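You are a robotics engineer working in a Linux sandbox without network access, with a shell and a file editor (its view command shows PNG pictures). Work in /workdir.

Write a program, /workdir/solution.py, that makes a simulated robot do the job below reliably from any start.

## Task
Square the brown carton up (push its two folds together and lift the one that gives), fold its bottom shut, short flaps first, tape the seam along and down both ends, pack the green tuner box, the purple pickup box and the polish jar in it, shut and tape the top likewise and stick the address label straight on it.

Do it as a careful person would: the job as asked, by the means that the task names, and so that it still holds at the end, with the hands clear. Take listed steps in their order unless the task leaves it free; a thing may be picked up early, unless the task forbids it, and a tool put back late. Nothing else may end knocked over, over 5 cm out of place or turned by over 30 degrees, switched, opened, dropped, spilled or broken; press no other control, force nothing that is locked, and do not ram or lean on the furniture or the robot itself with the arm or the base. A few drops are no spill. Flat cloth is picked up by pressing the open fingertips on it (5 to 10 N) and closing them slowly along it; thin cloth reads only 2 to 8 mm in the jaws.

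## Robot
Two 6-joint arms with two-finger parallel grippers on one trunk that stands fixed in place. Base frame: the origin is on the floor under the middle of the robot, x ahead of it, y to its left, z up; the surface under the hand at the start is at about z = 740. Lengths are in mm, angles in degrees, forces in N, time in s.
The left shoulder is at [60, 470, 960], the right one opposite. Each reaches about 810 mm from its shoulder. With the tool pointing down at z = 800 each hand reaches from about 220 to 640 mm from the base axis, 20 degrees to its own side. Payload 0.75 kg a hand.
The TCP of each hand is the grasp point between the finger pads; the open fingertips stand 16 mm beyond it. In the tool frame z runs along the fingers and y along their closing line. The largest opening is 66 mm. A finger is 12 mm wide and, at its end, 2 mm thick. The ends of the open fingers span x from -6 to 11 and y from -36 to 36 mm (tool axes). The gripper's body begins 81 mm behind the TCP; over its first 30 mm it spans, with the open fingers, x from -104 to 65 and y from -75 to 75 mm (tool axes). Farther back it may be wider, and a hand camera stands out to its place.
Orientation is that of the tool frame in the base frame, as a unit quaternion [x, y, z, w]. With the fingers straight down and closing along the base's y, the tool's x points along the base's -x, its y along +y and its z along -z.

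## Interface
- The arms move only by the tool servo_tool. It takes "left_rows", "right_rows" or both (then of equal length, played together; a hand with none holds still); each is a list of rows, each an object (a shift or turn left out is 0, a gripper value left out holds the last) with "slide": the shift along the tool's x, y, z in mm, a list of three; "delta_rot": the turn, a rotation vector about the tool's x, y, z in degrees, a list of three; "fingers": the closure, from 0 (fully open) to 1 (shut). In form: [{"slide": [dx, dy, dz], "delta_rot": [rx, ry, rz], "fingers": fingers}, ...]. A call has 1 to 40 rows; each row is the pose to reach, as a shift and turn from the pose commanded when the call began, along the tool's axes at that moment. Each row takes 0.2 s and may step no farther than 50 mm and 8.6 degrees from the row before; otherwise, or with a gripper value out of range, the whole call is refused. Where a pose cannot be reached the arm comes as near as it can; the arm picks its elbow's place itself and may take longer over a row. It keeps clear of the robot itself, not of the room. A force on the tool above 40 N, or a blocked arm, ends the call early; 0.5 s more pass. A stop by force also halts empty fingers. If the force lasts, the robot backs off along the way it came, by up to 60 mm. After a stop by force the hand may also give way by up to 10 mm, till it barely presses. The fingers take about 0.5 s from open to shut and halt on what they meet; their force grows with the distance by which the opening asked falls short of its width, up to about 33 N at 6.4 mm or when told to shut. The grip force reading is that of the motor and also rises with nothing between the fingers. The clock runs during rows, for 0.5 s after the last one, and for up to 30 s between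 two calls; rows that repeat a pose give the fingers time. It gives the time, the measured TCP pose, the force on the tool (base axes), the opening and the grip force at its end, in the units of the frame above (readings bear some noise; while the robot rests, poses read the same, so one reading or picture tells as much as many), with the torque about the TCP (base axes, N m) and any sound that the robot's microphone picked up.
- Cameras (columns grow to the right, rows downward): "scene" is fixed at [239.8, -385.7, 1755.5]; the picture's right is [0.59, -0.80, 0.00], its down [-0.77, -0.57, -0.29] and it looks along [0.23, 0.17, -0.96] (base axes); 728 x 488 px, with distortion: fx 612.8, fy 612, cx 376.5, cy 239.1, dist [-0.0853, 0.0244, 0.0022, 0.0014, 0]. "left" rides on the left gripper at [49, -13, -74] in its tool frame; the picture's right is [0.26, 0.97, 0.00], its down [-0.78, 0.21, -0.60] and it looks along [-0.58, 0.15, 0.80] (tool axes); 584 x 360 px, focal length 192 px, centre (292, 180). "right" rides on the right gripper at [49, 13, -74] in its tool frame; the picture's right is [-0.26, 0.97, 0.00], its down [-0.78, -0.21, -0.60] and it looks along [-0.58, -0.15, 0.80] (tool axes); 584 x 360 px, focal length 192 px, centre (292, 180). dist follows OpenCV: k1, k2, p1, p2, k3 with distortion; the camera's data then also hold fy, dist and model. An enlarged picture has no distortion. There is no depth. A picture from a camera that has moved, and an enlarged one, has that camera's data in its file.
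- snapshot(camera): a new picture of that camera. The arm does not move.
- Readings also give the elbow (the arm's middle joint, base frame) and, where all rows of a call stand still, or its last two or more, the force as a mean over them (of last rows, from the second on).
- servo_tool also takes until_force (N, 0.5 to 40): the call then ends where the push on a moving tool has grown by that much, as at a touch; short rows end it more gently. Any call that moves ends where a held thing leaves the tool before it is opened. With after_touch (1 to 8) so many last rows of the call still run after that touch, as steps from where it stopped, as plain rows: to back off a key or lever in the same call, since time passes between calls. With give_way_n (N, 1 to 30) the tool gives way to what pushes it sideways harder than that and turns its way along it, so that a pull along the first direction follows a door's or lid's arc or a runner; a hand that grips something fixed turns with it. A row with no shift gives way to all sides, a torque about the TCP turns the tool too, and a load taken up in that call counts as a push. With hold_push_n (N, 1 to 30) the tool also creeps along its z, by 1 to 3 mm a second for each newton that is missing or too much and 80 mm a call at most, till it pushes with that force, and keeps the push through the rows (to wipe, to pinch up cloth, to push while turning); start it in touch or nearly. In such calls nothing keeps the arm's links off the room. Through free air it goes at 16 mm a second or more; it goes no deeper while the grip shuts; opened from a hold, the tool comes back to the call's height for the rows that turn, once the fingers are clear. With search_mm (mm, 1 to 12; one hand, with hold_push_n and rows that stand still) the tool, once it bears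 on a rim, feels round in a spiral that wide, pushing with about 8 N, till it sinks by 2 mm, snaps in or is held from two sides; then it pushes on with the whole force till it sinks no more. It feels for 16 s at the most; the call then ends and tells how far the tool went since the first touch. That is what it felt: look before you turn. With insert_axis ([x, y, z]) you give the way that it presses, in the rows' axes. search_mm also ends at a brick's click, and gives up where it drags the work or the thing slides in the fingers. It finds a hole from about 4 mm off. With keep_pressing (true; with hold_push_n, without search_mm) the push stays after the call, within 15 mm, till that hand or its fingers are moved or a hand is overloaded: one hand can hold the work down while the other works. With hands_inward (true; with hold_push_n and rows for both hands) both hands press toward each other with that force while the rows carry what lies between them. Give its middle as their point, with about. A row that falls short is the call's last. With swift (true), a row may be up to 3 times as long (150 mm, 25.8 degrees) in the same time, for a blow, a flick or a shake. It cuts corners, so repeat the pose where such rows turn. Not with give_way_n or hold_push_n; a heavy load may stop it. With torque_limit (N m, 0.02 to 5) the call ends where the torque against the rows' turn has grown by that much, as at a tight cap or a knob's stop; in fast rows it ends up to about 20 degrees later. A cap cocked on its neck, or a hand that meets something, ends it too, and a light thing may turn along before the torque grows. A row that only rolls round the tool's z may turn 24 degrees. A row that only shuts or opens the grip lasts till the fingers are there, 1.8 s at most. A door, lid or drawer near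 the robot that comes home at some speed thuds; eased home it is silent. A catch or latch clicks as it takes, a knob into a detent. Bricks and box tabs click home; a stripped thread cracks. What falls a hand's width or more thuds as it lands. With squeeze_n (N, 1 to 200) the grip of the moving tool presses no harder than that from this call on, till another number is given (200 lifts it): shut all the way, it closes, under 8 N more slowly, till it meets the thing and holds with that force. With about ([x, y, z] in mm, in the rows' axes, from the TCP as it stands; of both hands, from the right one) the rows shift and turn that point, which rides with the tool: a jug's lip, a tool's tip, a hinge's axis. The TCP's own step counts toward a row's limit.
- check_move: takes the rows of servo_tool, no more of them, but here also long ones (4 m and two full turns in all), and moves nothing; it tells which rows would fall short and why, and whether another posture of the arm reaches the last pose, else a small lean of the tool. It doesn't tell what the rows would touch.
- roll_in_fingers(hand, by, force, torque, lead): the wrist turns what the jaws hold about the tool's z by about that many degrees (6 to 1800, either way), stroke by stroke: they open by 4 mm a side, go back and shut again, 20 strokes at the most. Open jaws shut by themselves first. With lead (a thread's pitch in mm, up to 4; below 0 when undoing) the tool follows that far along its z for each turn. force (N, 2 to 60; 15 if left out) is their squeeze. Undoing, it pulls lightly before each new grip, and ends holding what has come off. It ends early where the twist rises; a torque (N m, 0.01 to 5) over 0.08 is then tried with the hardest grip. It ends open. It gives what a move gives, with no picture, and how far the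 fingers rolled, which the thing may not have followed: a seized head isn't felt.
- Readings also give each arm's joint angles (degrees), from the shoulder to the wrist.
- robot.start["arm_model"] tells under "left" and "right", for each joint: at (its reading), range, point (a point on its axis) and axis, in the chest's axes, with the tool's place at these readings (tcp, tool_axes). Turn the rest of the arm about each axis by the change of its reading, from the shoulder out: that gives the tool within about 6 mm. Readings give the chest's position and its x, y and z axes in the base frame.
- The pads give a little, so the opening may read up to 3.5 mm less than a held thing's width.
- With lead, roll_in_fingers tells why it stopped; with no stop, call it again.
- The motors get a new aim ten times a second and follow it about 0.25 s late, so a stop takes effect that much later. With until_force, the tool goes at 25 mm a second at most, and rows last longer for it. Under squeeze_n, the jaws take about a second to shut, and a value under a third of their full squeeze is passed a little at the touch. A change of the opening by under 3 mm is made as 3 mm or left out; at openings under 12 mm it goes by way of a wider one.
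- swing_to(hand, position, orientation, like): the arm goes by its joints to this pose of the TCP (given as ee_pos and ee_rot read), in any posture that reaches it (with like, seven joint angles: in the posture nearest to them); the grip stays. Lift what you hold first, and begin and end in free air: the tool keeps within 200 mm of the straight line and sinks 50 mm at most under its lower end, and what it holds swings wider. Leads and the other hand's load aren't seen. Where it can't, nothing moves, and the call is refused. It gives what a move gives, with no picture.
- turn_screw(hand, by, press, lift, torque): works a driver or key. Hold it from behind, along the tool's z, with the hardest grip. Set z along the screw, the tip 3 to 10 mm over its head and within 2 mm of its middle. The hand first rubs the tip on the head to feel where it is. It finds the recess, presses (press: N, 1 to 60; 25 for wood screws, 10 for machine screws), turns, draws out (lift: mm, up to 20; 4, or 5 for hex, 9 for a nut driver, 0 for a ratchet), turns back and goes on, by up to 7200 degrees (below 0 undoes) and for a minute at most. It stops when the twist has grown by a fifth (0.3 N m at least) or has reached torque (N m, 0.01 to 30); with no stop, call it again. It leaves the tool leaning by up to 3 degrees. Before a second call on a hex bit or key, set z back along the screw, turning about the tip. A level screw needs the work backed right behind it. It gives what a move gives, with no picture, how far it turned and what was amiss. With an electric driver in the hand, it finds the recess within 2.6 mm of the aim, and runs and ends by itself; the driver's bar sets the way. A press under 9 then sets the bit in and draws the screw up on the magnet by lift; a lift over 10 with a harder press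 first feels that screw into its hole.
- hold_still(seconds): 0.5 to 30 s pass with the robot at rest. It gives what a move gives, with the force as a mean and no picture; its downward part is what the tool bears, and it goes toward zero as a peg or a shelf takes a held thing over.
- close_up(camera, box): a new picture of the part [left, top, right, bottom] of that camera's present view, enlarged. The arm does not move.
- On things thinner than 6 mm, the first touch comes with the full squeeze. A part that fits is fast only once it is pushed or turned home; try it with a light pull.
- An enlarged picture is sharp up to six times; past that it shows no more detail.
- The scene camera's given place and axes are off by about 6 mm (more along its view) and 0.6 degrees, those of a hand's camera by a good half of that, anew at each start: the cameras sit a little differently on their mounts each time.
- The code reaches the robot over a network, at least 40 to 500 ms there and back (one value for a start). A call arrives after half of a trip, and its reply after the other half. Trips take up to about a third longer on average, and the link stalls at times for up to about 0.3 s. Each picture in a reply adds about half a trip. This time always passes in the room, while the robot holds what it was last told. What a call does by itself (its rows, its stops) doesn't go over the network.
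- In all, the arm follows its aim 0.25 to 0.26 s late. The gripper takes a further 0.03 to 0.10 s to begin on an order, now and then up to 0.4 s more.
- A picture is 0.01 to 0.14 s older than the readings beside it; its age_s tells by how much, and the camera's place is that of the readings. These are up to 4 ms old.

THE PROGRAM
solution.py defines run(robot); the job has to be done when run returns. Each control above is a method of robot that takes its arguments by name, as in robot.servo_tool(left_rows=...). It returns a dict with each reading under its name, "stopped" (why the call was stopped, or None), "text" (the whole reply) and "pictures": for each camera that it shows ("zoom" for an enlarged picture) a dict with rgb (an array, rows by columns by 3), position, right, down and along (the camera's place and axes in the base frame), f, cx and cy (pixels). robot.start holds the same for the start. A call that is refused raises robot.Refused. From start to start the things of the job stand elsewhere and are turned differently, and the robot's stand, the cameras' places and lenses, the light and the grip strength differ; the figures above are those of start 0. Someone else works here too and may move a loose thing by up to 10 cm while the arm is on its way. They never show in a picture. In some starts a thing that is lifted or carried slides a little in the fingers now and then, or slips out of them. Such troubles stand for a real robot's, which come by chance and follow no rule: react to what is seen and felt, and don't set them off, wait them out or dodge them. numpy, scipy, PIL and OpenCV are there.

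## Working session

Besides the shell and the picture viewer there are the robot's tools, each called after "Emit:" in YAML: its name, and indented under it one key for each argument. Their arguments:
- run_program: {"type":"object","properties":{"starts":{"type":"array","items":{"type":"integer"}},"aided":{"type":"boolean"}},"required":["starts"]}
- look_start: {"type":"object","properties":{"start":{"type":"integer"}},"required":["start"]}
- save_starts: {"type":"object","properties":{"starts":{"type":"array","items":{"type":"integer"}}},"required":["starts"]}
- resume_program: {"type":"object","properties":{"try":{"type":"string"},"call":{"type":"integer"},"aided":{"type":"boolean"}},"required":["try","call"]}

Start 0 reads:
t: 0.0
left_ee_pos: [336.8, 108.9, 986.7]
left_ee_rot: [0.0, 1.0, 0.004, -0.003]
left_force: [0.4, 0.1, -0.6]
left_torque: [0.0, -0.01, 0.02]
left_grip_width: 66.0
left_gripper_force: 0.1
left_joint angles: [52.5, 20.2, 0.0, 76.5, 0.1, 84.0, 52.5]
left_elbow: [157.1, 344.0, 1220.7]
right_ee_pos: [314.8, -161.3, 1081.2]
right_ee_rot: [-0.002, 1.0, -0.004, -0.004]
right_force: [-0.1, -1.2, 0.6]
right_torque: [0.01, -0.03, -0.02]
right_grip_width: 66.0
right_gripper_force: 0.0
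right_joint angles: [50.4, 8.8, 0.0, 74.8, 0.1, 97.2, 50.2]
right_elbow: [127.1, -389.0, 1247.0]
chest position: [0.1, -0.1, 960.1]
chest axes: [[1.0, 0.0004, 0.0], [-0.0004, 1.0, 0.0], [0.0, 0.0, 1.0]]
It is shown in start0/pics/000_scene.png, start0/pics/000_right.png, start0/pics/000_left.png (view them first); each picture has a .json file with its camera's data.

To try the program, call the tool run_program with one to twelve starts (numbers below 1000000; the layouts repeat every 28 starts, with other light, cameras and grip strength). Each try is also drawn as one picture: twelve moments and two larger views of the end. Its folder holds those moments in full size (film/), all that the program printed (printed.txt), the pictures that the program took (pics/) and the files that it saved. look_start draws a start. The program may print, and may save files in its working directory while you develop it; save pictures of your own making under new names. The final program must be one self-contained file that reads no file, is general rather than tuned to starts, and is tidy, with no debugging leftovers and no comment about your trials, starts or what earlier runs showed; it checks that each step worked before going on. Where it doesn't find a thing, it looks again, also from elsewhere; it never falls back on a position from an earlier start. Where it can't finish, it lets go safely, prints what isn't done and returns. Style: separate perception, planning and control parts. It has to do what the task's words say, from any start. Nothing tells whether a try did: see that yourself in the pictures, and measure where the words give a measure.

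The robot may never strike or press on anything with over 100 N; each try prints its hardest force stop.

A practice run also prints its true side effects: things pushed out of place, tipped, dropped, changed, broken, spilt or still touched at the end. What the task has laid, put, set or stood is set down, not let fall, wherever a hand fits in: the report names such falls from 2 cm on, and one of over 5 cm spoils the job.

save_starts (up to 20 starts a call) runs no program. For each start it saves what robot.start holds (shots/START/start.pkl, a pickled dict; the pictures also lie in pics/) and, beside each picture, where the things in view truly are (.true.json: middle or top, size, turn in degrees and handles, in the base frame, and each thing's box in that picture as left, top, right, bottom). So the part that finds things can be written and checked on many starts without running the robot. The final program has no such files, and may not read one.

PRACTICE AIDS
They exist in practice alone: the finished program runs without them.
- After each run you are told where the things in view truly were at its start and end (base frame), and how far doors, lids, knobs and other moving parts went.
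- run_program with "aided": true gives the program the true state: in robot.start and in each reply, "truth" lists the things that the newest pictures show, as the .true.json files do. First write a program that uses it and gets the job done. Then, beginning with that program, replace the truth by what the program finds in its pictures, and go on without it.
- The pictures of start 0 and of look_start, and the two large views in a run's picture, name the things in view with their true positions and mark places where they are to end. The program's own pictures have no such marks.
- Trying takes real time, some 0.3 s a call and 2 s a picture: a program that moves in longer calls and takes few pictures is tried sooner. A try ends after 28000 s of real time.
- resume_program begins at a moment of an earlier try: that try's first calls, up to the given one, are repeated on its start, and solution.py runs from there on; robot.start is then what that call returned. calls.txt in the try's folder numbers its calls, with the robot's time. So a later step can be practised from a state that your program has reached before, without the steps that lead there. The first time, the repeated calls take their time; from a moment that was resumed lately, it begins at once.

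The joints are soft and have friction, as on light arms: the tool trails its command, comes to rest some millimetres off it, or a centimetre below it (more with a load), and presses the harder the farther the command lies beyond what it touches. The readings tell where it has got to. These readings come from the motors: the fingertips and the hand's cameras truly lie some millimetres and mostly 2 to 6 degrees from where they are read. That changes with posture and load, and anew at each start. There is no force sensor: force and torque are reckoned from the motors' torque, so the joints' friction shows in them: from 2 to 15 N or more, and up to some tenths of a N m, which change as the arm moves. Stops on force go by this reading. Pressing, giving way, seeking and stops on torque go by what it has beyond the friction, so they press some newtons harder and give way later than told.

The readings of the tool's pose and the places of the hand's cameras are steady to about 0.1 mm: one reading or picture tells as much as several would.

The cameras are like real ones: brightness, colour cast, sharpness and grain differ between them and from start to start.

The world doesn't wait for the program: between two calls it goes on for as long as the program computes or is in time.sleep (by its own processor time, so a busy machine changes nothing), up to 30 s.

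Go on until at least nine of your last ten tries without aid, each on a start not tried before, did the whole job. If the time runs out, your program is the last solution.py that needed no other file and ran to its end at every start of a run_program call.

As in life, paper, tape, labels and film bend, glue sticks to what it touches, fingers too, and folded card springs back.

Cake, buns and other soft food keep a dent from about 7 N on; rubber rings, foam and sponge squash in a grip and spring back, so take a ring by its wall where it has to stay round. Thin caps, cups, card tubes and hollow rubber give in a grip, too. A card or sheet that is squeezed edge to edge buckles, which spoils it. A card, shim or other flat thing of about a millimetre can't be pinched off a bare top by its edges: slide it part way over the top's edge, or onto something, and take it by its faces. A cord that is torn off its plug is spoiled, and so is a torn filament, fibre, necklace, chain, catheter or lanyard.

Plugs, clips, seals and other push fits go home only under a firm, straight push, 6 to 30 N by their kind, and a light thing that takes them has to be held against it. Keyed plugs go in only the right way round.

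```bash
cd /workdir; ls -laR . | head -100; nproc; free -g; python3 --version
```

```text
.:
total 16
drwxr-xr-x  4 agent agent 4096 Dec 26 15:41 .
drwxr-xr-x 22 root  root  4096 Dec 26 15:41 ..
drwxr-xr-x  2 agent agent 4096 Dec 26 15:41 pics
drwxr-xr-x  3 agent agent 4096 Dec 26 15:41 start0

./pics:
total 8
drwxr-xr-x 2 agent agent 4096 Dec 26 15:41 .
drwxr-xr-x 4 agent agent 4096 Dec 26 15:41 ..

./start0:
total 12
drwxr-xr-x 3 agent agent 4096 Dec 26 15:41 .
drwxr-xr-x 4 agent agent 4096 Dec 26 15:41 ..
drwxr-xr-x 2 agent agent 4096 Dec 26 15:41 pics

./start0/pics:
total 1072
drwxr-xr-x 2 agent agent   4096 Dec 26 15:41 .
drwxr-xr-x 3 agent agent   4096 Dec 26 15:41 ..
-rw-r--r-- 1 agent agent    195 Jan  1  1970 000_left.json
-rw-r--r-- 1 agent agent 288023 Jan  1  1970 000_left.png
-rw-r--r-- 1 agent agent    198 Jan  1  1970 000_right.json
-rw-r--r-- 1 agent agent 362287 Jan  1  1970 000_right.png
-rw-r--r-- 1 agent agent    274 Jan  1  1970 000_scene.json
-rw-r--r-- 1 agent agent 418654 Jan  1  1970 000_scene.png
2
               total        used        free      shared  buff/cache   available
Mem:               3           0           3           0           0           3
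Swap:              0           0           0
Python 3.13.15
```

View /workdir/start0/pics/000_scene.png

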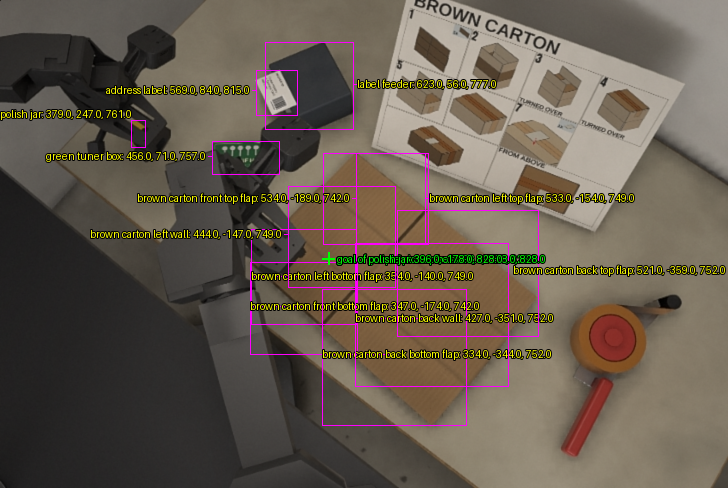

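View /workdir/start0/pics/000_left.png

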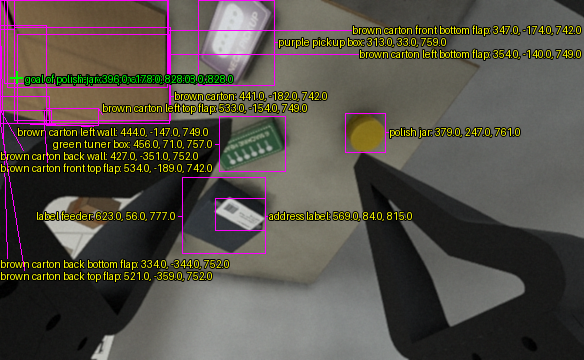

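View /workdir/start0/pics/000_right.png

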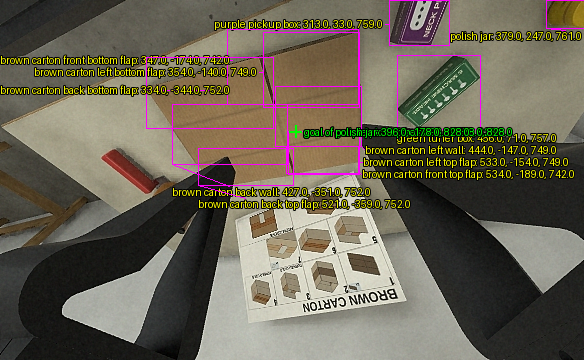

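Emit:
save_starts:
  starts: [0,1,2,3,4,5,6,7,8,9,10,11,12,13]

```text
shots/0: start.pkl, pics/000_scene.true.json, pics/000_right.true.json, pics/000_left.true.json
shots/1: start.pkl, pics/000_scene.true.json, pics/000_right.true.json, pics/000_left.true.json
shots/2: start.pkl, pics/000_scene.true.json, pics/000_right.true.json, pics/000_left.true.json
shots/3: start.pkl, pics/000_scene.true.json, pics/000_right.true.json, pics/000_left.true.json
shots/4: start.pkl, pics/000_scene.true.json, pics/000_right.true.json, pics/000_left.true.json
shots/5: start.pkl, pics/000_scene.true.json, pics/000_right.true.json, pics/000_left.true.json
shots/6: start.pkl, pics/000_scene.true.json, pics/000_right.true.json, pics/000_left.true.json
shots/7: start.pkl, pics/000_scene.true.json, pics/000_right.true.json, pics/000_left.true.json
shots/8: start.pkl, pics/000_scene.true.json, pics/000_right.true.json, pics/000_left.true.json
shots/9: start.pkl, pics/000_scene.true.json, pics/000_right.true.json, pics/000_left.true.json
shots/10: start.pkl, pics/000_scene.true.json, pics/000_right.true.json, pics/000_left.true.json
shots/11: start.pkl, pics/000_scene.true.json, pics/000_right.true.json, pics/000_left.true.json
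shots/12: start.pkl, pics/000_scene.true.json, pics/000_right.true.json, pics/000_left.true.json
shots/13: start.pkl, pics/000_scene.true.json, pics/000_right.true.json, pics/000_left.true.json
```

```bash
cd /workdir; cat start0/pics/*.json; ls -R shots | head -40; pip list 2>/dev/null
```

```text
{"position": [288.6, 94.4, 1059.8], "right": [-0.2557, 0.9667, 0.0112], "down": [0.7793, 0.1993, 0.5941], "along": [0.5722, 0.1606, -0.8042], "f": 191.8, "cx": 292.0, "cy": 180.0, "age_s": 0.049}{"position": [265.9, -147.3, 1156.1], "right": [0.2542, 0.9671, -0.0083], "down": [0.7805, -0.2001, 0.5923], "along": [0.5711, -0.157, -0.8056], "f": 191.8, "cx": 292.0, "cy": 180.0, "age_s": 0.032}{"position": [239.8, -385.7, 1755.5], "right": [0.5947, -0.8039, 0.0], "down": [-0.7691, -0.5689, -0.2913], "along": [0.2342, 0.1732, -0.9566], "f": 612.8, "cx": 376.5, "cy": 239.1, "fy": 612.0, "dist": [-0.0853, 0.0244, 0.0022, 0.0014, 0], "model": "radial", "age_s": 0.07}shots:
0
1
10
11
12
13
2
3
4
5
6
7
8
9

shots/0:
pics
start.pkl

shots/0/pics:
000_left.json
000_left.png
000_left.true.json
000_right.json
000_right.png
000_right.true.json
000_scene.json
000_scene.png
000_scene.true.json

shots/1:
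pics
start.pkl

shots/1/pics:
000_left.json
000_left.png
000_left.true.json
000_right.json
```

Emit:
save_starts:
  starts: [14,15,16,17,18,19,20,21,22,23,24,25,26,27]

```text
shots/14: start.pkl, pics/000_scene.true.json, pics/000_right.true.json, pics/000_left.true.json
shots/15: start.pkl, pics/000_scene.true.json, pics/000_right.true.json, pics/000_left.true.json
shots/16: start.pkl, pics/000_scene.true.json, pics/000_right.true.json, pics/000_left.true.json
shots/17: start.pkl, pics/000_scene.true.json, pics/000_right.true.json, pics/000_left.true.json
shots/18: start.pkl, pics/000_scene.true.json, pics/000_right.true.json, pics/000_left.true.json
shots/19: start.pkl, pics/000_scene.true.json, pics/000_right.true.json, pics/000_left.true.json
shots/20: start.pkl, pics/000_scene.true.json, pics/000_right.true.json, pics/000_left.true.json
shots/21: start.pkl, pics/000_scene.true.json, pics/000_right.true.json, pics/000_left.true.json
shots/22: start.pkl, pics/000_scene.true.json, pics/000_right.true.json, pics/000_left.true.json
shots/23: start.pkl, pics/000_scene.true.json, pics/000_right.true.json, pics/000_left.true.json
shots/24: start.pkl, pics/000_scene.true.json, pics/000_right.true.json, pics/000_left.true.json
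shots/25: start.pkl, pics/000_scene.true.json, pics/000_right.true.json, pics/000_left.true.json
shots/26: start.pkl, pics/000_scene.true.json, pics/000_right.true.json, pics/000_left.true.json
shots/27: start.pkl, pics/000_scene.true.json, pics/000_right.true.json, pics/000_left.true.json
```

```bash
cd /workdir; cat shots/0/pics/000_scene.true.json; echo; python3 -c "
import pickle
d=pickle.load(open('shots/0/start.pkl','rb'))
for k,v in d.items():
    if k=='pictures':
        for c,p in v.items(): print(c,{a:(b if a!='rgb' else b.shape) for a,b in p.items()})
    else: print(k,':',v)
"; python3 -c "
import numpy, scipy, cv2, PIL; print(numpy.__version__, scipy.__version__, cv2.__version__, PIL.__version__)"; python3 -c "import mujoco" ; python3 -c "import matplotlib"; which gcc g++ cc
```

```text
{"time_s": 0.0, "things": [{"name": "brown carton", "centre": [441.0, -182.0, 742.0], "size": [240.0, 101.0, 4.0], "yaw": -95.0, "tilt": 0, "foot_top_z": [740.0, 743.0]}, {"name": "green tuner box", "centre": [456.0, 71.0, 757.0], "size": [115.0, 50.0, 34.0], "yaw": -52.0, "tilt": 0, "foot_top_z": [740.0, 774.0], "box": [212, 141, 279, 174]}, {"name": "brown carton inside", "top": [396.0, -178.0, 828.0], "size": [228.0, 158.0], "yaw": -95.0}, {"name": "purple pickup box", "centre": [313.0, 33.0, 759.0], "size": [90.0, 52.0, 38.0], "yaw": 162.0, "tilt": 0, "foot_top_z": [740.0, 778.0]}, {"name": "polish jar", "centre": [379.0, 247.0, 761.0], "size": [52.0, 52.0, 42.0], "yaw": -64.0, "tilt": 0, "foot_top_z": [740.0, 782.0], "box": [131, 120, 145, 147]}, {"name": "address label", "centre": [569.0, 84.0, 815.0], "size": [76.0, 46.0, 0.0], "yaw": -117.0, "tilt": 0, "foot_top_z": [815.0, 816.0], "box": [256, 70, 297, 115]}, {"name": "brown carton left bottom flap", "centre": [354.0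, -140.0, 749.0], "handles": [[317.0, -164.0, 750.0]], "moves": "turns", "axis": [-0.08, -1.0, 0.03], "pivot": [397.0, -143.0, 749.0], "now": 0.0, "shut_open": [90.0, 0.0], "box": [251, 229, 356, 324]}, {"name": "brown carton front bottom flap", "centre": [347.0, -174.0, 742.0], "handles": [[316.0, -133.0, 742.0]], "moves": "turns", "axis": [0.08, 1.0, 0.0], "pivot": [390.0, -178.0, 742.0], "now": 0.0, "shut_open": [90.0, 0.0], "box": [250, 262, 357, 354]}, {"name": "brown carton left wall", "centre": [444.0, -147.0, 749.0], "moves": "turns", "axis": [-1.0, 0.08, 0.0], "pivot": [437.0, -232.0, 750.0], "now": 2.0, "shut_open": [90.0, 0.0], "box": [288, 186, 395, 287]}, {"name": "label feeder", "centre": [623.0, 56.0, 777.0], "size": [120.0, 118.0, 75.0], "yaw": -117.0, "tilt": 0, "foot_top_z": [740.0, 815.0], "box": [265, 42, 353, 129]}, {"name": "brown carton back bottom flap", "centre": [334.0, -344.0, 752.0], "handles": [[296.0, -380.0, 752.0]], "moves": "turns", "axis": [-0.08, -1.0, 0.0], "pivot": [377.0, -347.0, 752.0], "now": 0.0, "shut_open": [90.0, 0.0], "box": [322, 289, 466, 425]}, {"name": "brown carton left top flap", "centre": [533.0, -154.0, 749.0], "handles": [[568.0, -157.0, 749.0]], "moves": "turns", "axis": [0.08, 1.0, -0.03], "pivot": [490.0, -151.0, 749.0], "now": 0.0, "shut_open": [90.0, 0.0], "box": [323, 153, 425, 244]}, {"name": "brown carton back wall", "centre": [427.0, -351.0, 752.0], "moves": "turns", "axis": [-1.0, 0.08, 0.0], "pivot": [418.0, -471.0, 750.0], "now": 178.0, "shut_open": [90.0, 0.0], "box": [355, 243, 508, 386]}, {"name": "brown carton front top flap", "centre": [534.0, -189.0, 742.0], "handles": [[569.0, -192.0, 742.0]], "moves": "turns", "axis": [-0.08, -1.0, 0.0], "pivot": [491.0, -186.0, 742.0], "now": 0.0, "shut_open": [90.0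, 0.0], "box": [356, 153, 428, 244]}, {"name": "brown carton back top flap", "centre": [521.0, -359.0, 752.0], "handles": [[555.0, -362.0, 752.0]], "moves": "turns", "axis": [0.08, 1.0, 0.0], "pivot": [478.0, -355.0, 752.0], "now": 0.0, "shut_open": [90.0, 0.0], "box": [397, 210, 538, 336]}]}
stopped : None
text : t: 0.0
left_ee_pos: [336.8, 108.9, 986.7]
left_ee_rot: [0.0, 1.0, 0.004, -0.003]
left_force: [0.4, 0.1, -0.6]
left_torque: [0.0, -0.01, 0.02]
left_grip_width: 66.0
left_gripper_force: 0.1
left_joint angles: [52.5, 20.2, 0.0, 76.5, 0.1, 84.0, 52.5]
left_elbow: [157.1, 344.0, 1220.7]
right_ee_pos: [314.8, -161.3, 1081.2]
right_ee_rot: [-0.002, 1.0, -0.004, -0.004]
right_force: [-0.1, -1.2, 0.6]
right_torque: [0.01, -0.03, -0.02]
right_grip_width: 66.0
right_gripper_force: 0.0
right_joint angles: [50.4, 8.8, 0.0, 74.8, 0.1, 97.2, 50.2]
right_elbow: [127.1, -389.0, 1247.0]
chest position: [0.1, -0.1, 960.1]
chest axes: [[1.0, 0.0004, 0.0], [-0.0004, 1.0, 0.0], [0.0, 0.0, 1.0]]
t : 0.0
left_ee_pos : [336.8, 108.9, 986.7]
left_ee_rot : [0.0, 1.0, 0.004, -0.003]
left_force : [0.4, 0.1, -0.6]
left_torque : [0.0, -0.01, 0.02]
left_grip_width : 66.0
left_gripper_force : 0.1
left_joint angles : [52.5, 20.2, 0.0, 76.5, 0.1, 84.0, 52.5]
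left_elbow : [157.1, 344.0, 1220.7]
right_ee_pos : [314.8, -161.3, 1081.2]
right_ee_rot : [-0.002, 1.0, -0.004, -0.004]
right_force : [-0.1, -1.2, 0.6]
right_torque : [0.01, -0.03, -0.02]
right_grip_width : 66.0
right_gripper_force : 0.0
right_joint angles : [50.4, 8.8, 0.0, 74.8, 0.1, 97.2, 50.2]
right_elbow : [127.1, -389.0, 1247.0]
chest position : [0.1, -0.1, 960.1]
chest axes : [[1.0, 0.0004, 0.0], [-0.0004, 1.0, 0.0], [0.0, 0.0, 1.0]]
scene {'position': array([ 239.8, -385.7, 1755.5]), 'right': array([ 0.5947, -0.8039,  0.    ]), 'down': array([-0.7691, -0.5689, -0.2913]), 'along': array([ 0.2342,  0.1732, -0.9566]), 'f': 612.8, 'cx': 376.5, 'cy': 239.1, 'fy': 612.0, 'dist': array([-0.0853,  0.0244,  0.0022,  0.0014,  0.    ]), 'model': 'radial', 'age_s': 0.07, 'rgb': (488, 728, 3)}
right {'position': array([ 265.9, -147.3, 1156.1]), 'right': array([ 0.2542,  0.9671, -0.0083]), 'down': array([ 0.7805, -0.2001,  0.5923]), 'along': array([ 0.5711, -0.157 , -0.8056]), 'f': 191.8, 'cx': 292.0, 'cy': 180.0, 'age_s': 0.032, 'rgb': (360, 584, 3)}
left {'position': array([ 288.6,   94.4, 1059.8]), 'right': array([-0.2557,  0.9667,  0.0112]), 'down': array([0.7793, 0.1993, 0.5941]), 'along': array([ 0.5722,  0.1606, -0.8042]), 'f': 191.8, 'cx': 292.0, 'cy': 180.0, 'age_s': 0.049, 'rgb': (360, 584, 3)}
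arm_model : {'left': {'at': [52.5, 20.18, 0.0, 76.46, 0.09, 84.02, 52.46], 'range': [[-175.0, 175.0], [-104.0, 70.0], [0.0, 0.0], [2.0, 178.0], [-175.0, 175.0], [-105.0, 126.0], [-175.0, 175.0]], 'point': [[60.0, 470.0, -48.0], [60.0, 470.0, 0.0], [60.0, 470.0, 0.0], [157.0, 343.5, 261.0], [278.0, 185.9, 237.9], [338.4, 107.1, 226.3], [337.6, 108.0, 121.6]], 'axis': [[0.0, 0.0, -1.0], [0.7934, 0.6087, 0.0], [0.0, 0.0, 0.0], [0.7934, 0.6087, 0.0], [-0.6046, 0.7881, 0.1157], [0.7933, 0.6089, -0.0015], [0.0082, -0.0082, 0.9999]], 'slides': [False, False, False, False, False, False, False], 'tcp': [336.9, 108.8, 26.6], 'tool_axes': [[-1.0, -0.0002, 0.0074], [-0.0002, 1.0, 0.0082], [-0.0074, 0.0082, -0.9999]]}, 'right': {'at': [50.43, 8.76, 0.0, 74.81, 0.11, 97.16, 50.25], 'range': [[-175.0, 175.0], [-104.0, 70.0], [0.0, 0.0], [2.0, 178.0], [-175.0, 175.0], [-105.0, 126.0], [-175.0, 175.0]], 'point': [[60.0, -470.0, -48.1], [60.0, -470.0, 0.0], [60.0, -470.0, 0.0], [126.6, -389.4, 287.4], [253.2, -236.2, 309.8], [316.5, -159.6, 321.0], [315.5, -160.5, 216.3]], 'axis': [[0.0, 0.0, 1.0], [-0.7708, 0.6371, 0.0], [0.0, 0.0, 0.0], [-0.7708, 0.6371, 0.0], [0.6331, 0.766, 0.112], [-0.7709, 0.6369, 0.0019], [-0.0095, -0.0086, -0.9999]], 'slides': [False, False, False, False, False, False, False], 'tcp': [314.7, -161.4, 121.3], 'tool_axes': [[-1.0, -0.0025, 0.0088], [-0.0026, 1.0, -0.0086], [-0.0088, -0.0086, -0.9999]]}}
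2.3.5 1.16.1 4.12.0 12.3.0Traceback (most recent call last):
  File "<string>", line 1, in <module>
    import matplotlib
ModuleNotFoundError: No module named 'matplotlib'
which: no gcc in (/usr/local/sbin:/usr/local/bin:/usr/sbin:/usr/bin:/sbin:/bin)
which: no g++ in (/usr/local/sbin:/usr/local/bin:/usr/sbin:/usr/bin:/sbin:/bin)
which: no cc in (/usr/local/sbin:/usr/local/bin:/usr/sbin:/usr/bin:/sbin:/bin)
```

View /workdir/shots/0/pics/000_scene.png

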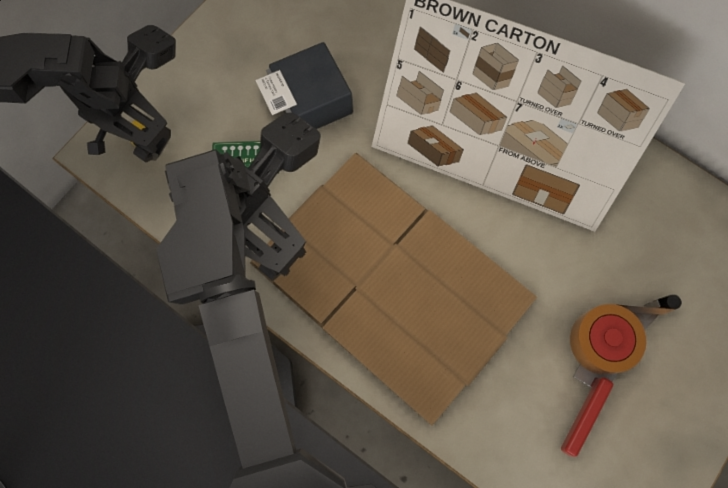

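```bash
cd /workdir; python3 -c "import mujoco; print(mujoco.__version__)"; python3 -m pip list 2>/dev/null | head -50; mkdir -p tmp; python3 -c "
import pickle, numpy as np, cv2
for m in range(4):
    ims=[]
    for s in range(m*8,min(28,m*8+8)):
        d=pickle.load(open(f'shots/{s}/start.pkl','rb'))
        im=d['pictures']['scene']['rgb'][:,:,::-1].copy()
        print(s, im.shape, d['pictures']['scene']['position'], d['pictures']['scene']['along'], d['pictures']['scene']['f'], d['chest position'])
        im=cv2.resize(im,(728,488))
        cv2.putText(im,str(s),(10,40),0,1.2,(0,255,255),2)
        ims.append(im)
    while len(ims)<8: ims.append(np.zeros_like(ims[0]))
    cv2.imwrite(f'tmp/mont{m}.jpg',np.vstack([np.hstack(ims[i:i+2]) for i in range(0,8,2)]))
"
```

```text
3.10.0
0 (488, 728, 3) [ 239.8 -385.7 1755.5] [ 0.2342  0.1732 -0.9566] 612.8 [0.1, -0.1, 960.1]
1 (488, 728, 3) [ 242.4 -116.1 1787.9] [ 0.1801 -0.0255 -0.9833] 503.8 [-0.0, -0.1, 960.0]
2 (488, 728, 3) [ 105.8 -396.9 2073.1] [ 0.2538  0.2015 -0.946 ] 612.8 [-0.1, 0.1, 959.9]
3 (488, 728, 3) [  13.1 -871.2 1152.8] [ 0.5259  0.7758 -0.3487] 611.4 [-0.1, 0.0, 959.9]
4 (488, 728, 3) [ -105.7 -1088.5  1286.7] [ 0.4983  0.7899 -0.3574] 612.8 [-0.0, 0.1, 960.0]
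5 (488, 728, 3) [ 264.4 -187.9 1735.2] [ 0.2819  0.1773 -0.9429] 590.6 [-0.0, 0.0, 959.8]
6 (488, 728, 3) [  93.5 -143.1 2118.1] [ 0.2832  0.026  -0.9587] 612.8 [0.2, -0.0, 959.8]
7 (488, 728, 3) [ 339.  -105.8 1778.6] [ 0.1113 -0.0072 -0.9938] 482.5 [-0.1, -0.0, 960.0]
8 (488, 728, 3) [ 161.9 -121.9 2131.3] [ 0.239  0.062 -0.969] 612.8 [0.2, 0.0, 960.0]
9 (488, 728, 3) [ 255.4 -332.6 1735.7] [ 0.235   0.1908 -0.9531] 612.8 [-0.2, 0.1, 959.9]
10 (488, 728, 3) [  122.4 -1207.6  1266.6] [ 0.2946  0.8903 -0.3473] 612.8 [-0.0, -0.0, 959.8]
11 (488, 728, 3) [ 247.1  171.4 1778.1] [ 0.1676 -0.1732 -0.9705] 427.2 [-0.1, -0.1, 959.9]
12 (488, 728, 3) [ 336.   616.6 1449.2] [ 0.1215 -0.714  -0.6896] 499.0 [-0.1, -0.0, 959.9]
13 (488, 728, 3) [-139.2  509.1 1226. ] [ 0.6672 -0.5984 -0.4437] 577.3 [0.0, 0.0, 959.9]
14 (488, 728, 3) [   85.1 -1159.9  1189.8] [ 0.3431  0.9002 -0.2682] 612.8 [0.0, -0.1, 960.0]
15 (488, 728, 3) [ 242.6  -14.3 1811.2] [ 0.2387 -0.1466 -0.96  ] 607.6 [-0.1, -0.3, 959.9]
16 (488, 728, 3) [  32.5    4.1 2138.4] [ 0.2763 -0.0241 -0.9608] 612.8 [0.0, 0.0, 960.0]
17 (488, 728, 3) [  20.3 -778.7 1215.1] [ 0.5611  0.6823 -0.4686] 612.8 [0.1, -0.0, 959.8]
18 (488, 728, 3) [-188.6  518.7 1246.7] [ 0.5717 -0.6927 -0.4397] 603.6 [-0.1, -0.1, 959.9]
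19 (488, 728, 3) [  72.2    8.1 1770. ] [ 0.2782 -0.0634 -0.9584] 580.4 [-0.2, 0.1, 960.0]
20 (488, 728, 3) [  155.7 -1028.   1068.6] [ 0.3529  0.9043 -0.2401] 612.8 [-0.1, 0.0, 959.9]
21 (488, 728, 3) [ 164.5 -901.5 1096.8] [ 0.3894  0.8815 -0.2671] 612.8 [-0.2, 0.0, 960.0]
22 (488, 728, 3) [ 1.686e+02 -1.400e+00  2.103e+03] [ 0.2933 -0.0754 -0.953 ] 612.8 [-0.1, -0.0, 960.1]
23 (488, 728, 3) [-145.8  522.3 1216.9] [ 0.6021 -0.6781 -0.4215] 596.8 [0.1, -0.0, 959.9]
24 (488, 728, 3) [   13.1 -1201.5  1185.1] [ 0.3353  0.9036 -0.2667] 612.8 [-0.2, -0.1, 959.9]
25 (488, 728, 3) [  57.8 -820.1 1092.4] [ 0.4991  0.8071 -0.3155] 612.8 [0.0, 0.0, 960.0]
26 (488, 728, 3) [-121.2  443.5 1096.4] [ 0.6765 -0.6849 -0.2706] 612.8 [0.1, -0.0, 960.0]
27 (488, 728, 3) [ 273.8  772.5 1241.3] [ 0.1672 -0.8533 -0.4939] 599.3 [0.1, -0.1, 960.2]
```

View /workdir/tmp/mont0.jpg

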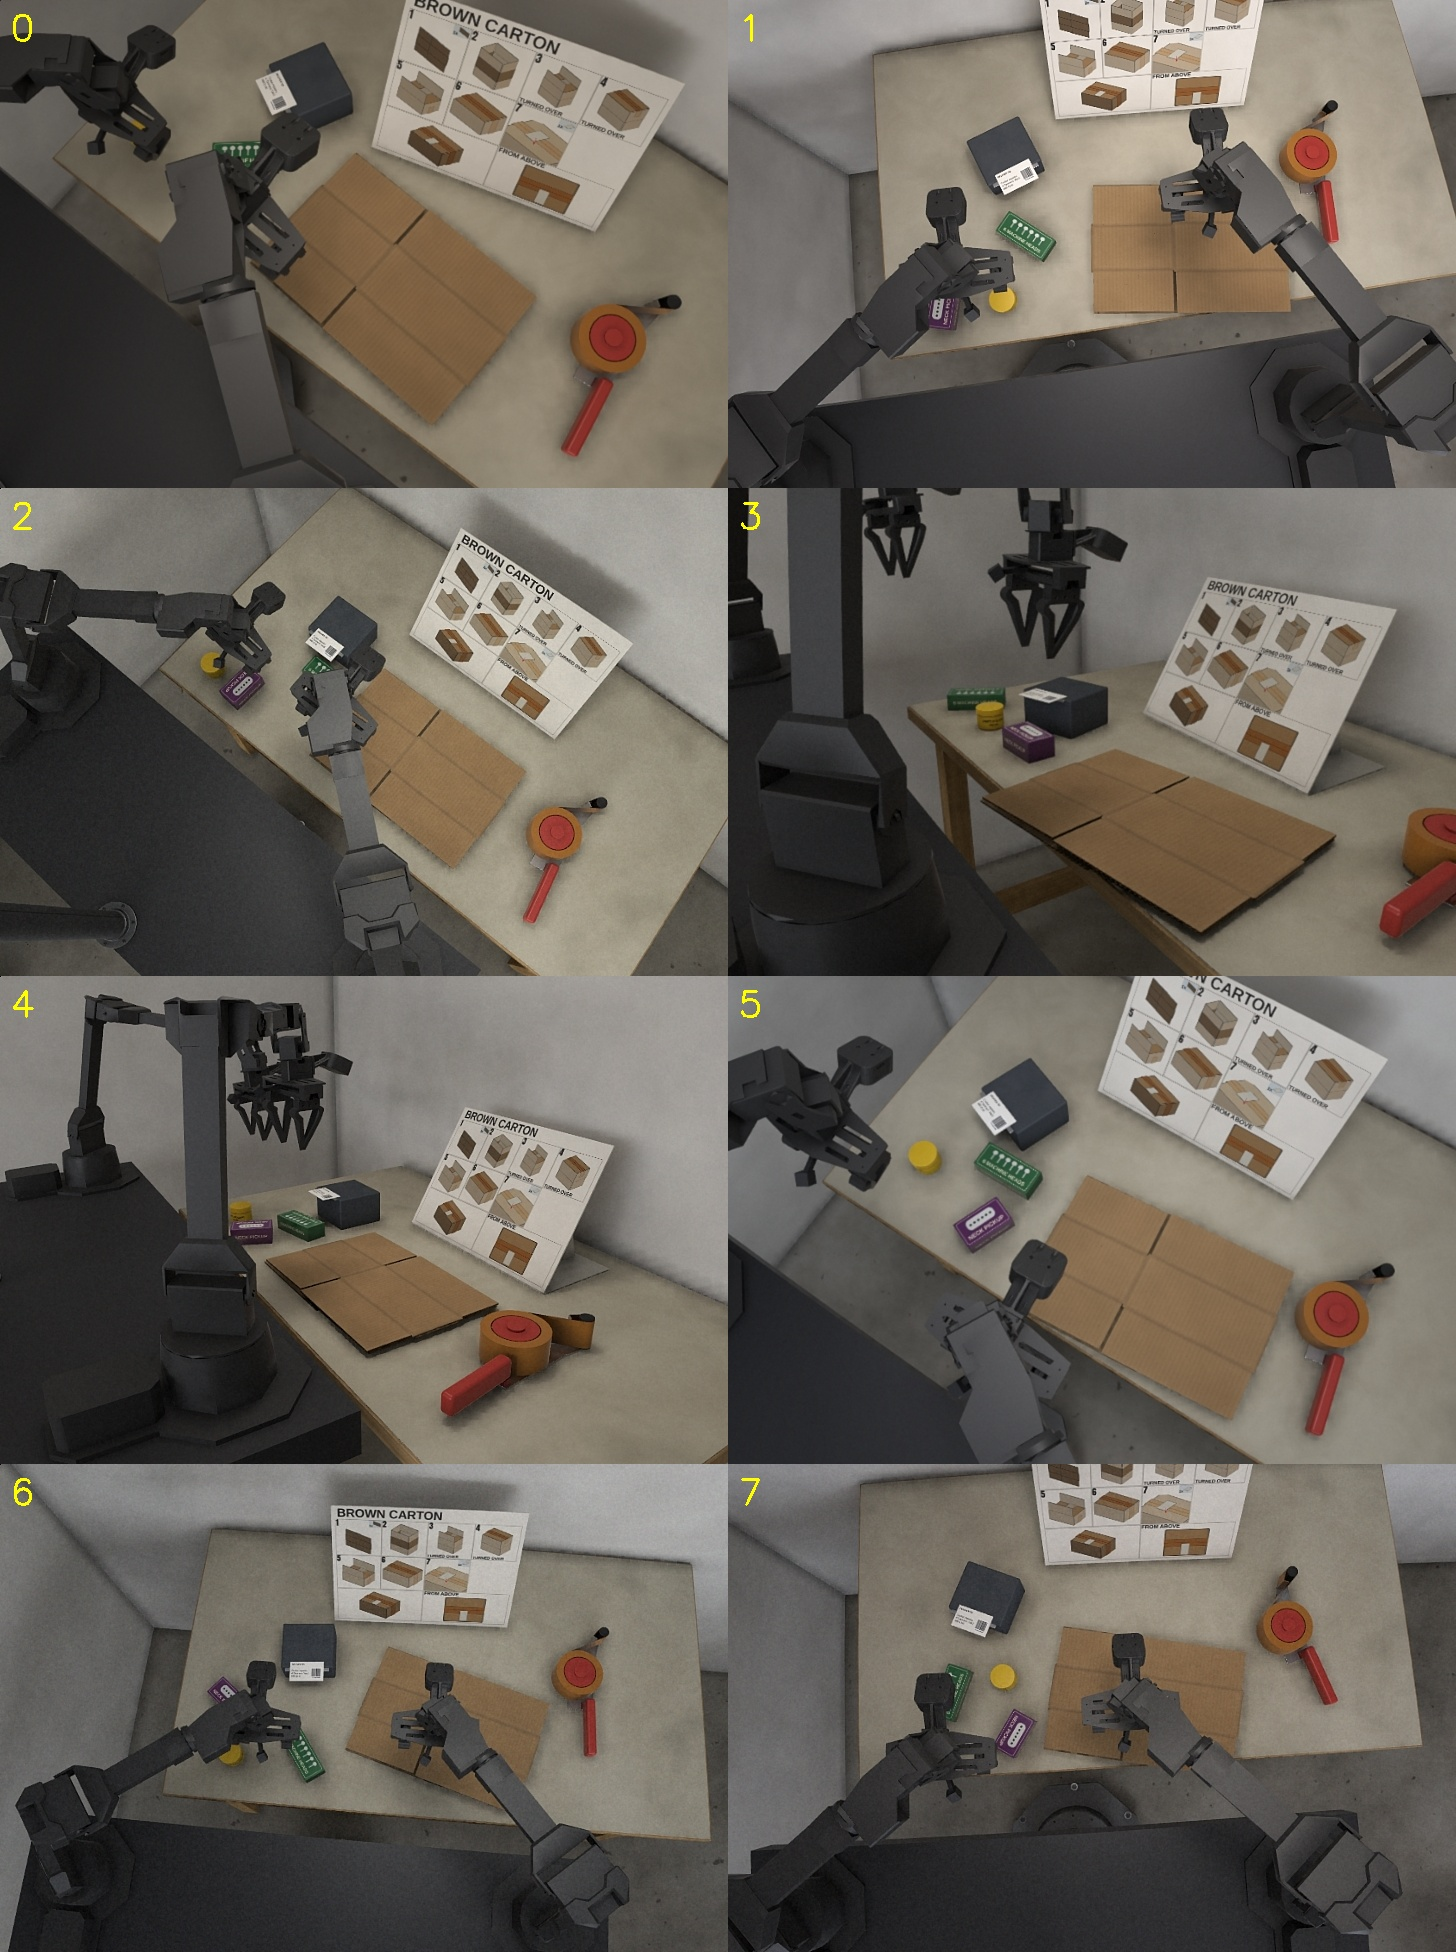

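View /workdir/tmp/mont1.jpg

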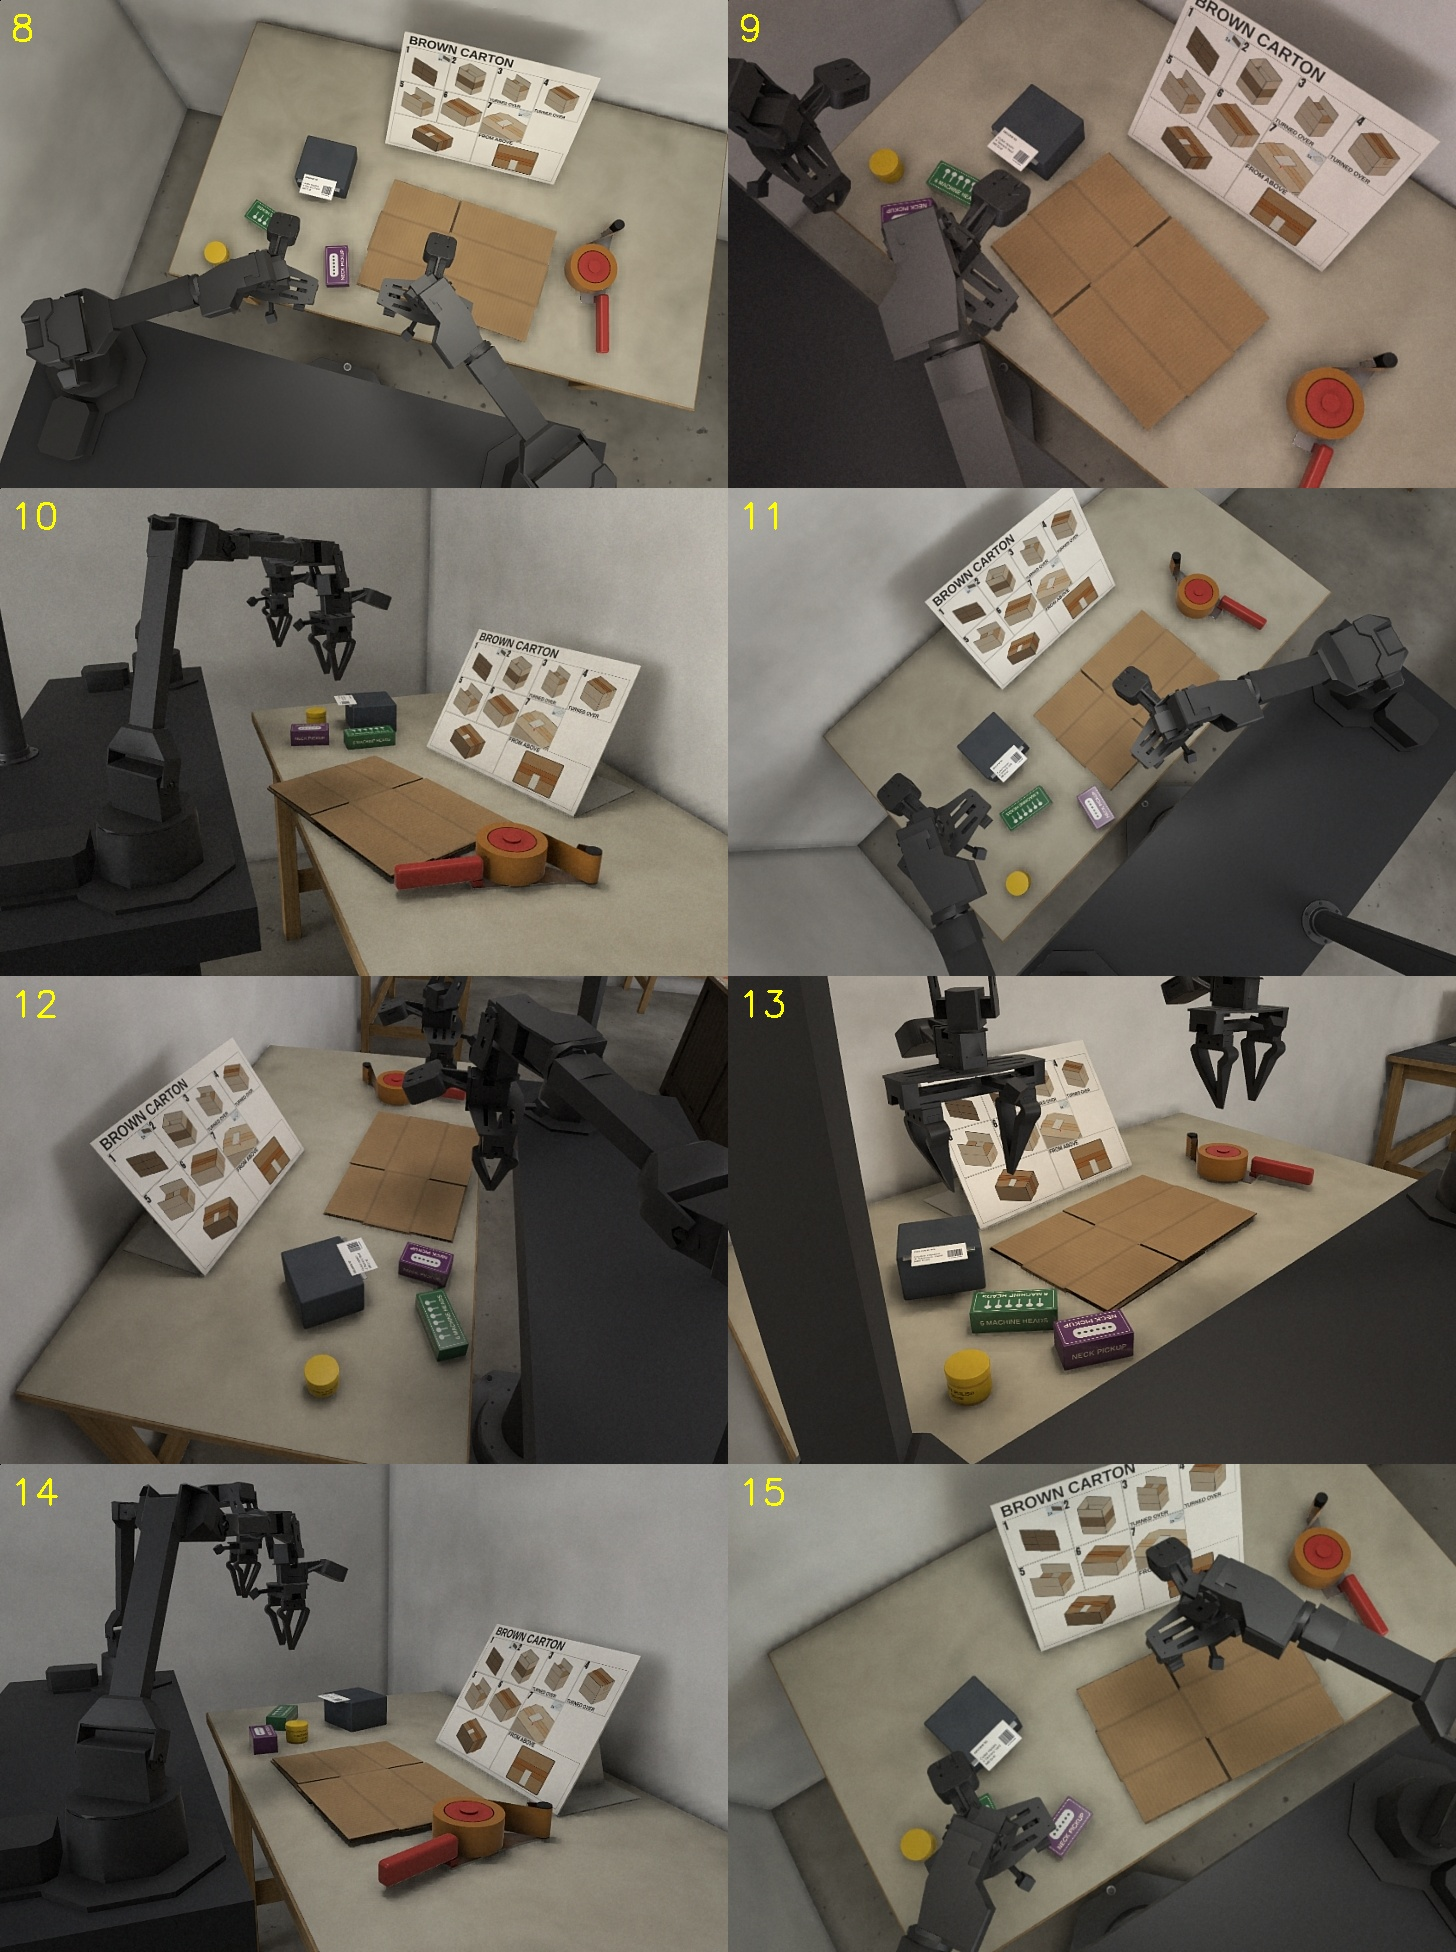

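```bash
cd /workdir; python3 -c "
import json,glob
for s in range(28):
    T={}
    for c in ['scene','left','right']:
        for t in json.load(open(f'shots/{s}/pics/000_{c}.true.json'))['things']:
            T[t['name']]=t
    def f(n):
        t=T.get(n)
        return '-' if t is None else '%s %s y%s'%([int(v) for v in t['centre']],[int(v) for v in t['size']],int(t['yaw']))
    print(s,'C',f('brown carton'),'in',T['brown carton inside']['size'],'| G',f('green tuner box'),'| P',f('purple pickup box'),'| J',f('polish jar'),'| L',f('address label'))
    if s==0: names=set(T)
    names|=set(T)
print(names)
"
```

```text
0 C [441, -182, 742] [240, 101, 4] y-95 in [228.0, 158.0] | G [456, 71, 757] [115, 50, 34] y-52 | P [313, 33, 759] [90, 52, 38] y162 | J [379, 247, 761] [52, 52, 42] y-64 | L [569, 84, 815] [76, 46, 0] y-117
1 C [399, -238, 742] [240, 101, 4] y-98 in [228.0, 158.0] | G [456, 12, 757] [115, 50, 34] y-131 | P [336, 195, 759] [90, 52, 38] y-15 | J [333, 73, 761] [52, 52, 42] y33 | L [569, 10, 815] [76, 46, 0] y-71
2 C [445, -165, 742] [240, 101, 4] y-90 in [228.0, 158.0] | G [472, 33, 757] [115, 50, 34] y-90 | P [332, 174, 759] [90, 52, 38] y177 | J [329, 263, 761] [52, 52, 42] y124 | L [516, 75, 815] [76, 46, 0] y-90
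3 C - in [228.0, 158.0] | G [468, 282, 757] [115, 50, 34] y149 | P [445, 6, 759] [90, 52, 38] y-87 | J [442, 155, 761] [52, 52, 42] y-9 | L [507, 64, 815] [76, 46, 0] y-72
4 C [445, -115, 742] [240, 101, 4] y-90 in [228.0, 158.0] | G [444, 108, 757] [115, 50, 34] y102 | P [332, 126, 759] [90, 52, 38] y155 | J [353, 249, 761] [52, 52, 42] y-56 | L [516, 125, 815] [76, 46, 0] y-90
5 C [491, -70, 742] [240, 101, 4] y-85 in [228.0, 158.0] | G [544, 180, 757] [115, 50, 34] y-90 | P [436, 155, 759] [90, 52, 38] y-22 | J [483, 323, 761] [52, 52, 42] y-119 | L [605, 245, 815] [76, 46, 0] y-111
6 C - in [228.0, 158.0] | G [362, 56, 757] [115, 50, 34] y-145 | P [480, 245, 759] [90, 52, 38] y-129 | J [350, 220, 761] [52, 52, 42] y-36 | L [542, 64, 815] [76, 46, 0] y-85
7 C - in [228.0, 158.0] | G [477, 205, 757] [115, 50, 34] y-22 | P [381, 73, 759] [90, 52, 38] y147 | J [502, 91, 761] [52, 52, 42] y-152 | L [616, 142, 815] [76, 46, 0] y-114
8 C - in [228.0, 158.0] | G [472, 218, 757] [115, 50, 34] y71 | P [409, 39, 759] [90, 52, 38] y17 | J [367, 316, 761] [52, 52, 42] y-13 | L [566, 125, 815] [76, 46, 0] y-90
9 C - in [228.0, 158.0] | G [419, 119, 757] [115, 50, 34] y-80 | P [321, 153, 759] [90, 52, 38] y137 | J [367, 254, 761] [52, 52, 42] y178 | L [516, 75, 815] [76, 46, 0] y-90
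10 C [427, -159, 742] [240, 101, 4] y-72 in [228.0, 158.0] | G [531, 81, 757] [115, 50, 34] y-4 | P [401, 140, 759] [90, 52, 38] y166 | J [440, 247, 761] [52, 52, 42] y124 | L [507, 205, 815] [76, 46, 0] y-96
11 C [445, -15, 742] [240, 101, 4] y-90 in [228.0, 158.0] | G [423, 272, 757] [115, 50, 34] y80 | P [306, 156, 759] [90, 52, 38] y-14 | J [314, 400, 761] [52, 52, 42] y41 | L [516, 225, 815] [76, 46, 0] y-90
12 C [415, -204, 742] [240, 101, 4] y-97 in [228.0, 158.0] | G [304, 134, 757] [115, 50, 34] y-65 | P [341, 10, 759] [90, 52, 38] y-11 | J [473, 264, 761] [52, 52, 42] y-149 | L [459, 62, 815] [76, 46, 0] y-57
13 C [494, -43, 742] [240, 101, 4] y-85 in [228.0, 158.0] | G [425, 165, 757] [115, 50, 34] y52 | P [307, 127, 759] [90, 52, 38] y66 | J [347, 282, 761] [52, 52, 42] y-156 | L [538, 212, 815] [76, 46, 0] y-116
14 C [474, -68, 742] [240, 101, 4] y-85 in [228.0, 158.0] | G [414, 294, 757] [115, 50, 34] y61 | P [332, 134, 759] [90, 52, 38] y86 | J [414, 152, 761] [52, 52, 42] y23 | L [524, 219, 815] [76, 46, 0] y-74
15 C [414, -246, 742] [240, 101, 4] y-96 in [228.0, 158.0] | G [419, 111, 757] [115, 50, 34] y177 | P [357, 2, 759] [90, 52, 38] y-67 | J [462, 228, 761] [52, 52, 42] y-57 | L [528, 30, 815] [76, 46, 0] y-75
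16 C - in [228.0, 158.0] | G [417, 122, 757] [115, 50, 34] y1 | P [308, 157, 759] [90, 52, 38] y-82 | J [442, 275, 761] [52, 52, 42] y-12 | L [557, 112, 815] [76, 46, 0] y-81
17 C [484, -185, 742] [240, 101, 4] y-91 in [228.0, 158.0] | G [493, 34, 757] [115, 50, 34] y-144 | P [368, 47, 759] [90, 52, 38] y74 | J [376, 154, 761] [52, 52, 42] y-52 | L [585, 106, 815] [76, 46, 0] y-91
18 C [384, -204, 742] [240, 101, 4] y-89 in [228.0, 158.0] | G [342, 198, 757] [115, 50, 34] y-109 | P [303, -5, 759] [90, 52, 38] y116 | J [432, 168, 761] [52, 52, 42] y179 | L [392, 16, 815] [76, 46, 0] y-101
19 C [318, -164, 742] [240, 101, 4] y-70 in [228.0, 158.0] | G [387, 226, 757] [115, 50, 34] y53 | P [331, 44, 759] [90, 52, 38] y92 | J [281, 309, 761] [52, 52, 42] y-52 | L [410, 50, 815] [76, 46, 0] y-73
20 C - in [228.0, 158.0] | G [429, 22, 757] [115, 50, 34] y112 | P [557, 158, 759] [90, 52, 38] y-62 | J [395, 188, 761] [52, 52, 42] y-71 | L [573, 7, 815] [76, 46, 0] y-88
21 C [484, -165, 742] [240, 101, 4] y-70 in [228.0, 158.0] | G [520, 271, 757] [115, 50, 34] y-155 | P [496, 108, 759] [90, 52, 38] y64 | J [405, 271, 761] [52, 52, 42] y-81 | L [583, 112, 815] [76, 46, 0] y-75
22 C - in [228.0, 158.0] | G [454, 132, 757] [115, 50, 34] y-8 | P [413, 21, 759] [90, 52, 38] y-163 | J [437, 255, 761] [52, 52, 42] y-67 | L [611, 44, 815] [76, 46, 0] y-86
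23 C [435, -151, 742] [240, 101, 4] y-84 in [228.0, 158.0] | G [439, 233, 757] [115, 50, 34] y155 | P [309, 180, 759] [90, 52, 38] y-63 | J [425, 61, 761] [52, 52, 42] y28 | L [550, 112, 815] [76, 46, 0] y-63
24 C [363, -106, 742] [240, 101, 4] y-86 in [228.0, 158.0] | G [395, 141, 757] [115, 50, 34] y151 | P [437, 284, 759] [90, 52, 38] y-49 | J [292, 254, 761] [52, 52, 42] y160 | L [544, 189, 815] [76, 46, 0] y-96
25 C - in [228.0, 158.0] | G [443, 90, 757] [115, 50, 34] y-86 | P [315, 140, 759] [90, 52, 38] y-128 | J [330, 276, 761] [52, 52, 42] y-111 | L [516, 125, 815] [76, 46, 0] y-90
26 C [505, -252, 742] [240, 101, 4] y-103 in [228.0, 158.0] | G [521, -6, 757] [115, 50, 34] y-76 | P [413, 16, 759] [90, 52, 38] y-91 | J [426, 180, 761] [52, 52, 42] y-40 | L [577, 8, 815] [76, 46, 0] y-87
27 C [479, -93, 742] [240, 101, 4] y-74 in [228.0, 158.0] | G [395, 132, 757] [115, 50, 34] y-89 | P [302, 194, 759] [90, 52, 38] y-170 | J [410, 317, 761] [52, 52, 42] y-13 | L [472, 205, 815] [76, 46, 0] y-103
{'label feeder', 'purple pickup box', 'brown carton left bottom flap', 'brown carton left top flap', 'brown carton', 'brown carton right top flap', 'brown carton back top flap', 'brown carton back bottom flap', 'brown carton front bottom flap', 'brown carton left wall', 'brown carton right bottom flap', 'brown carton front top flap', 'brown carton inside', 'brown carton right wall', 'polish jar', 'red tape gun', 'leaflet', 'address label', 'brown carton back wall', 'green tuner box'}
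```

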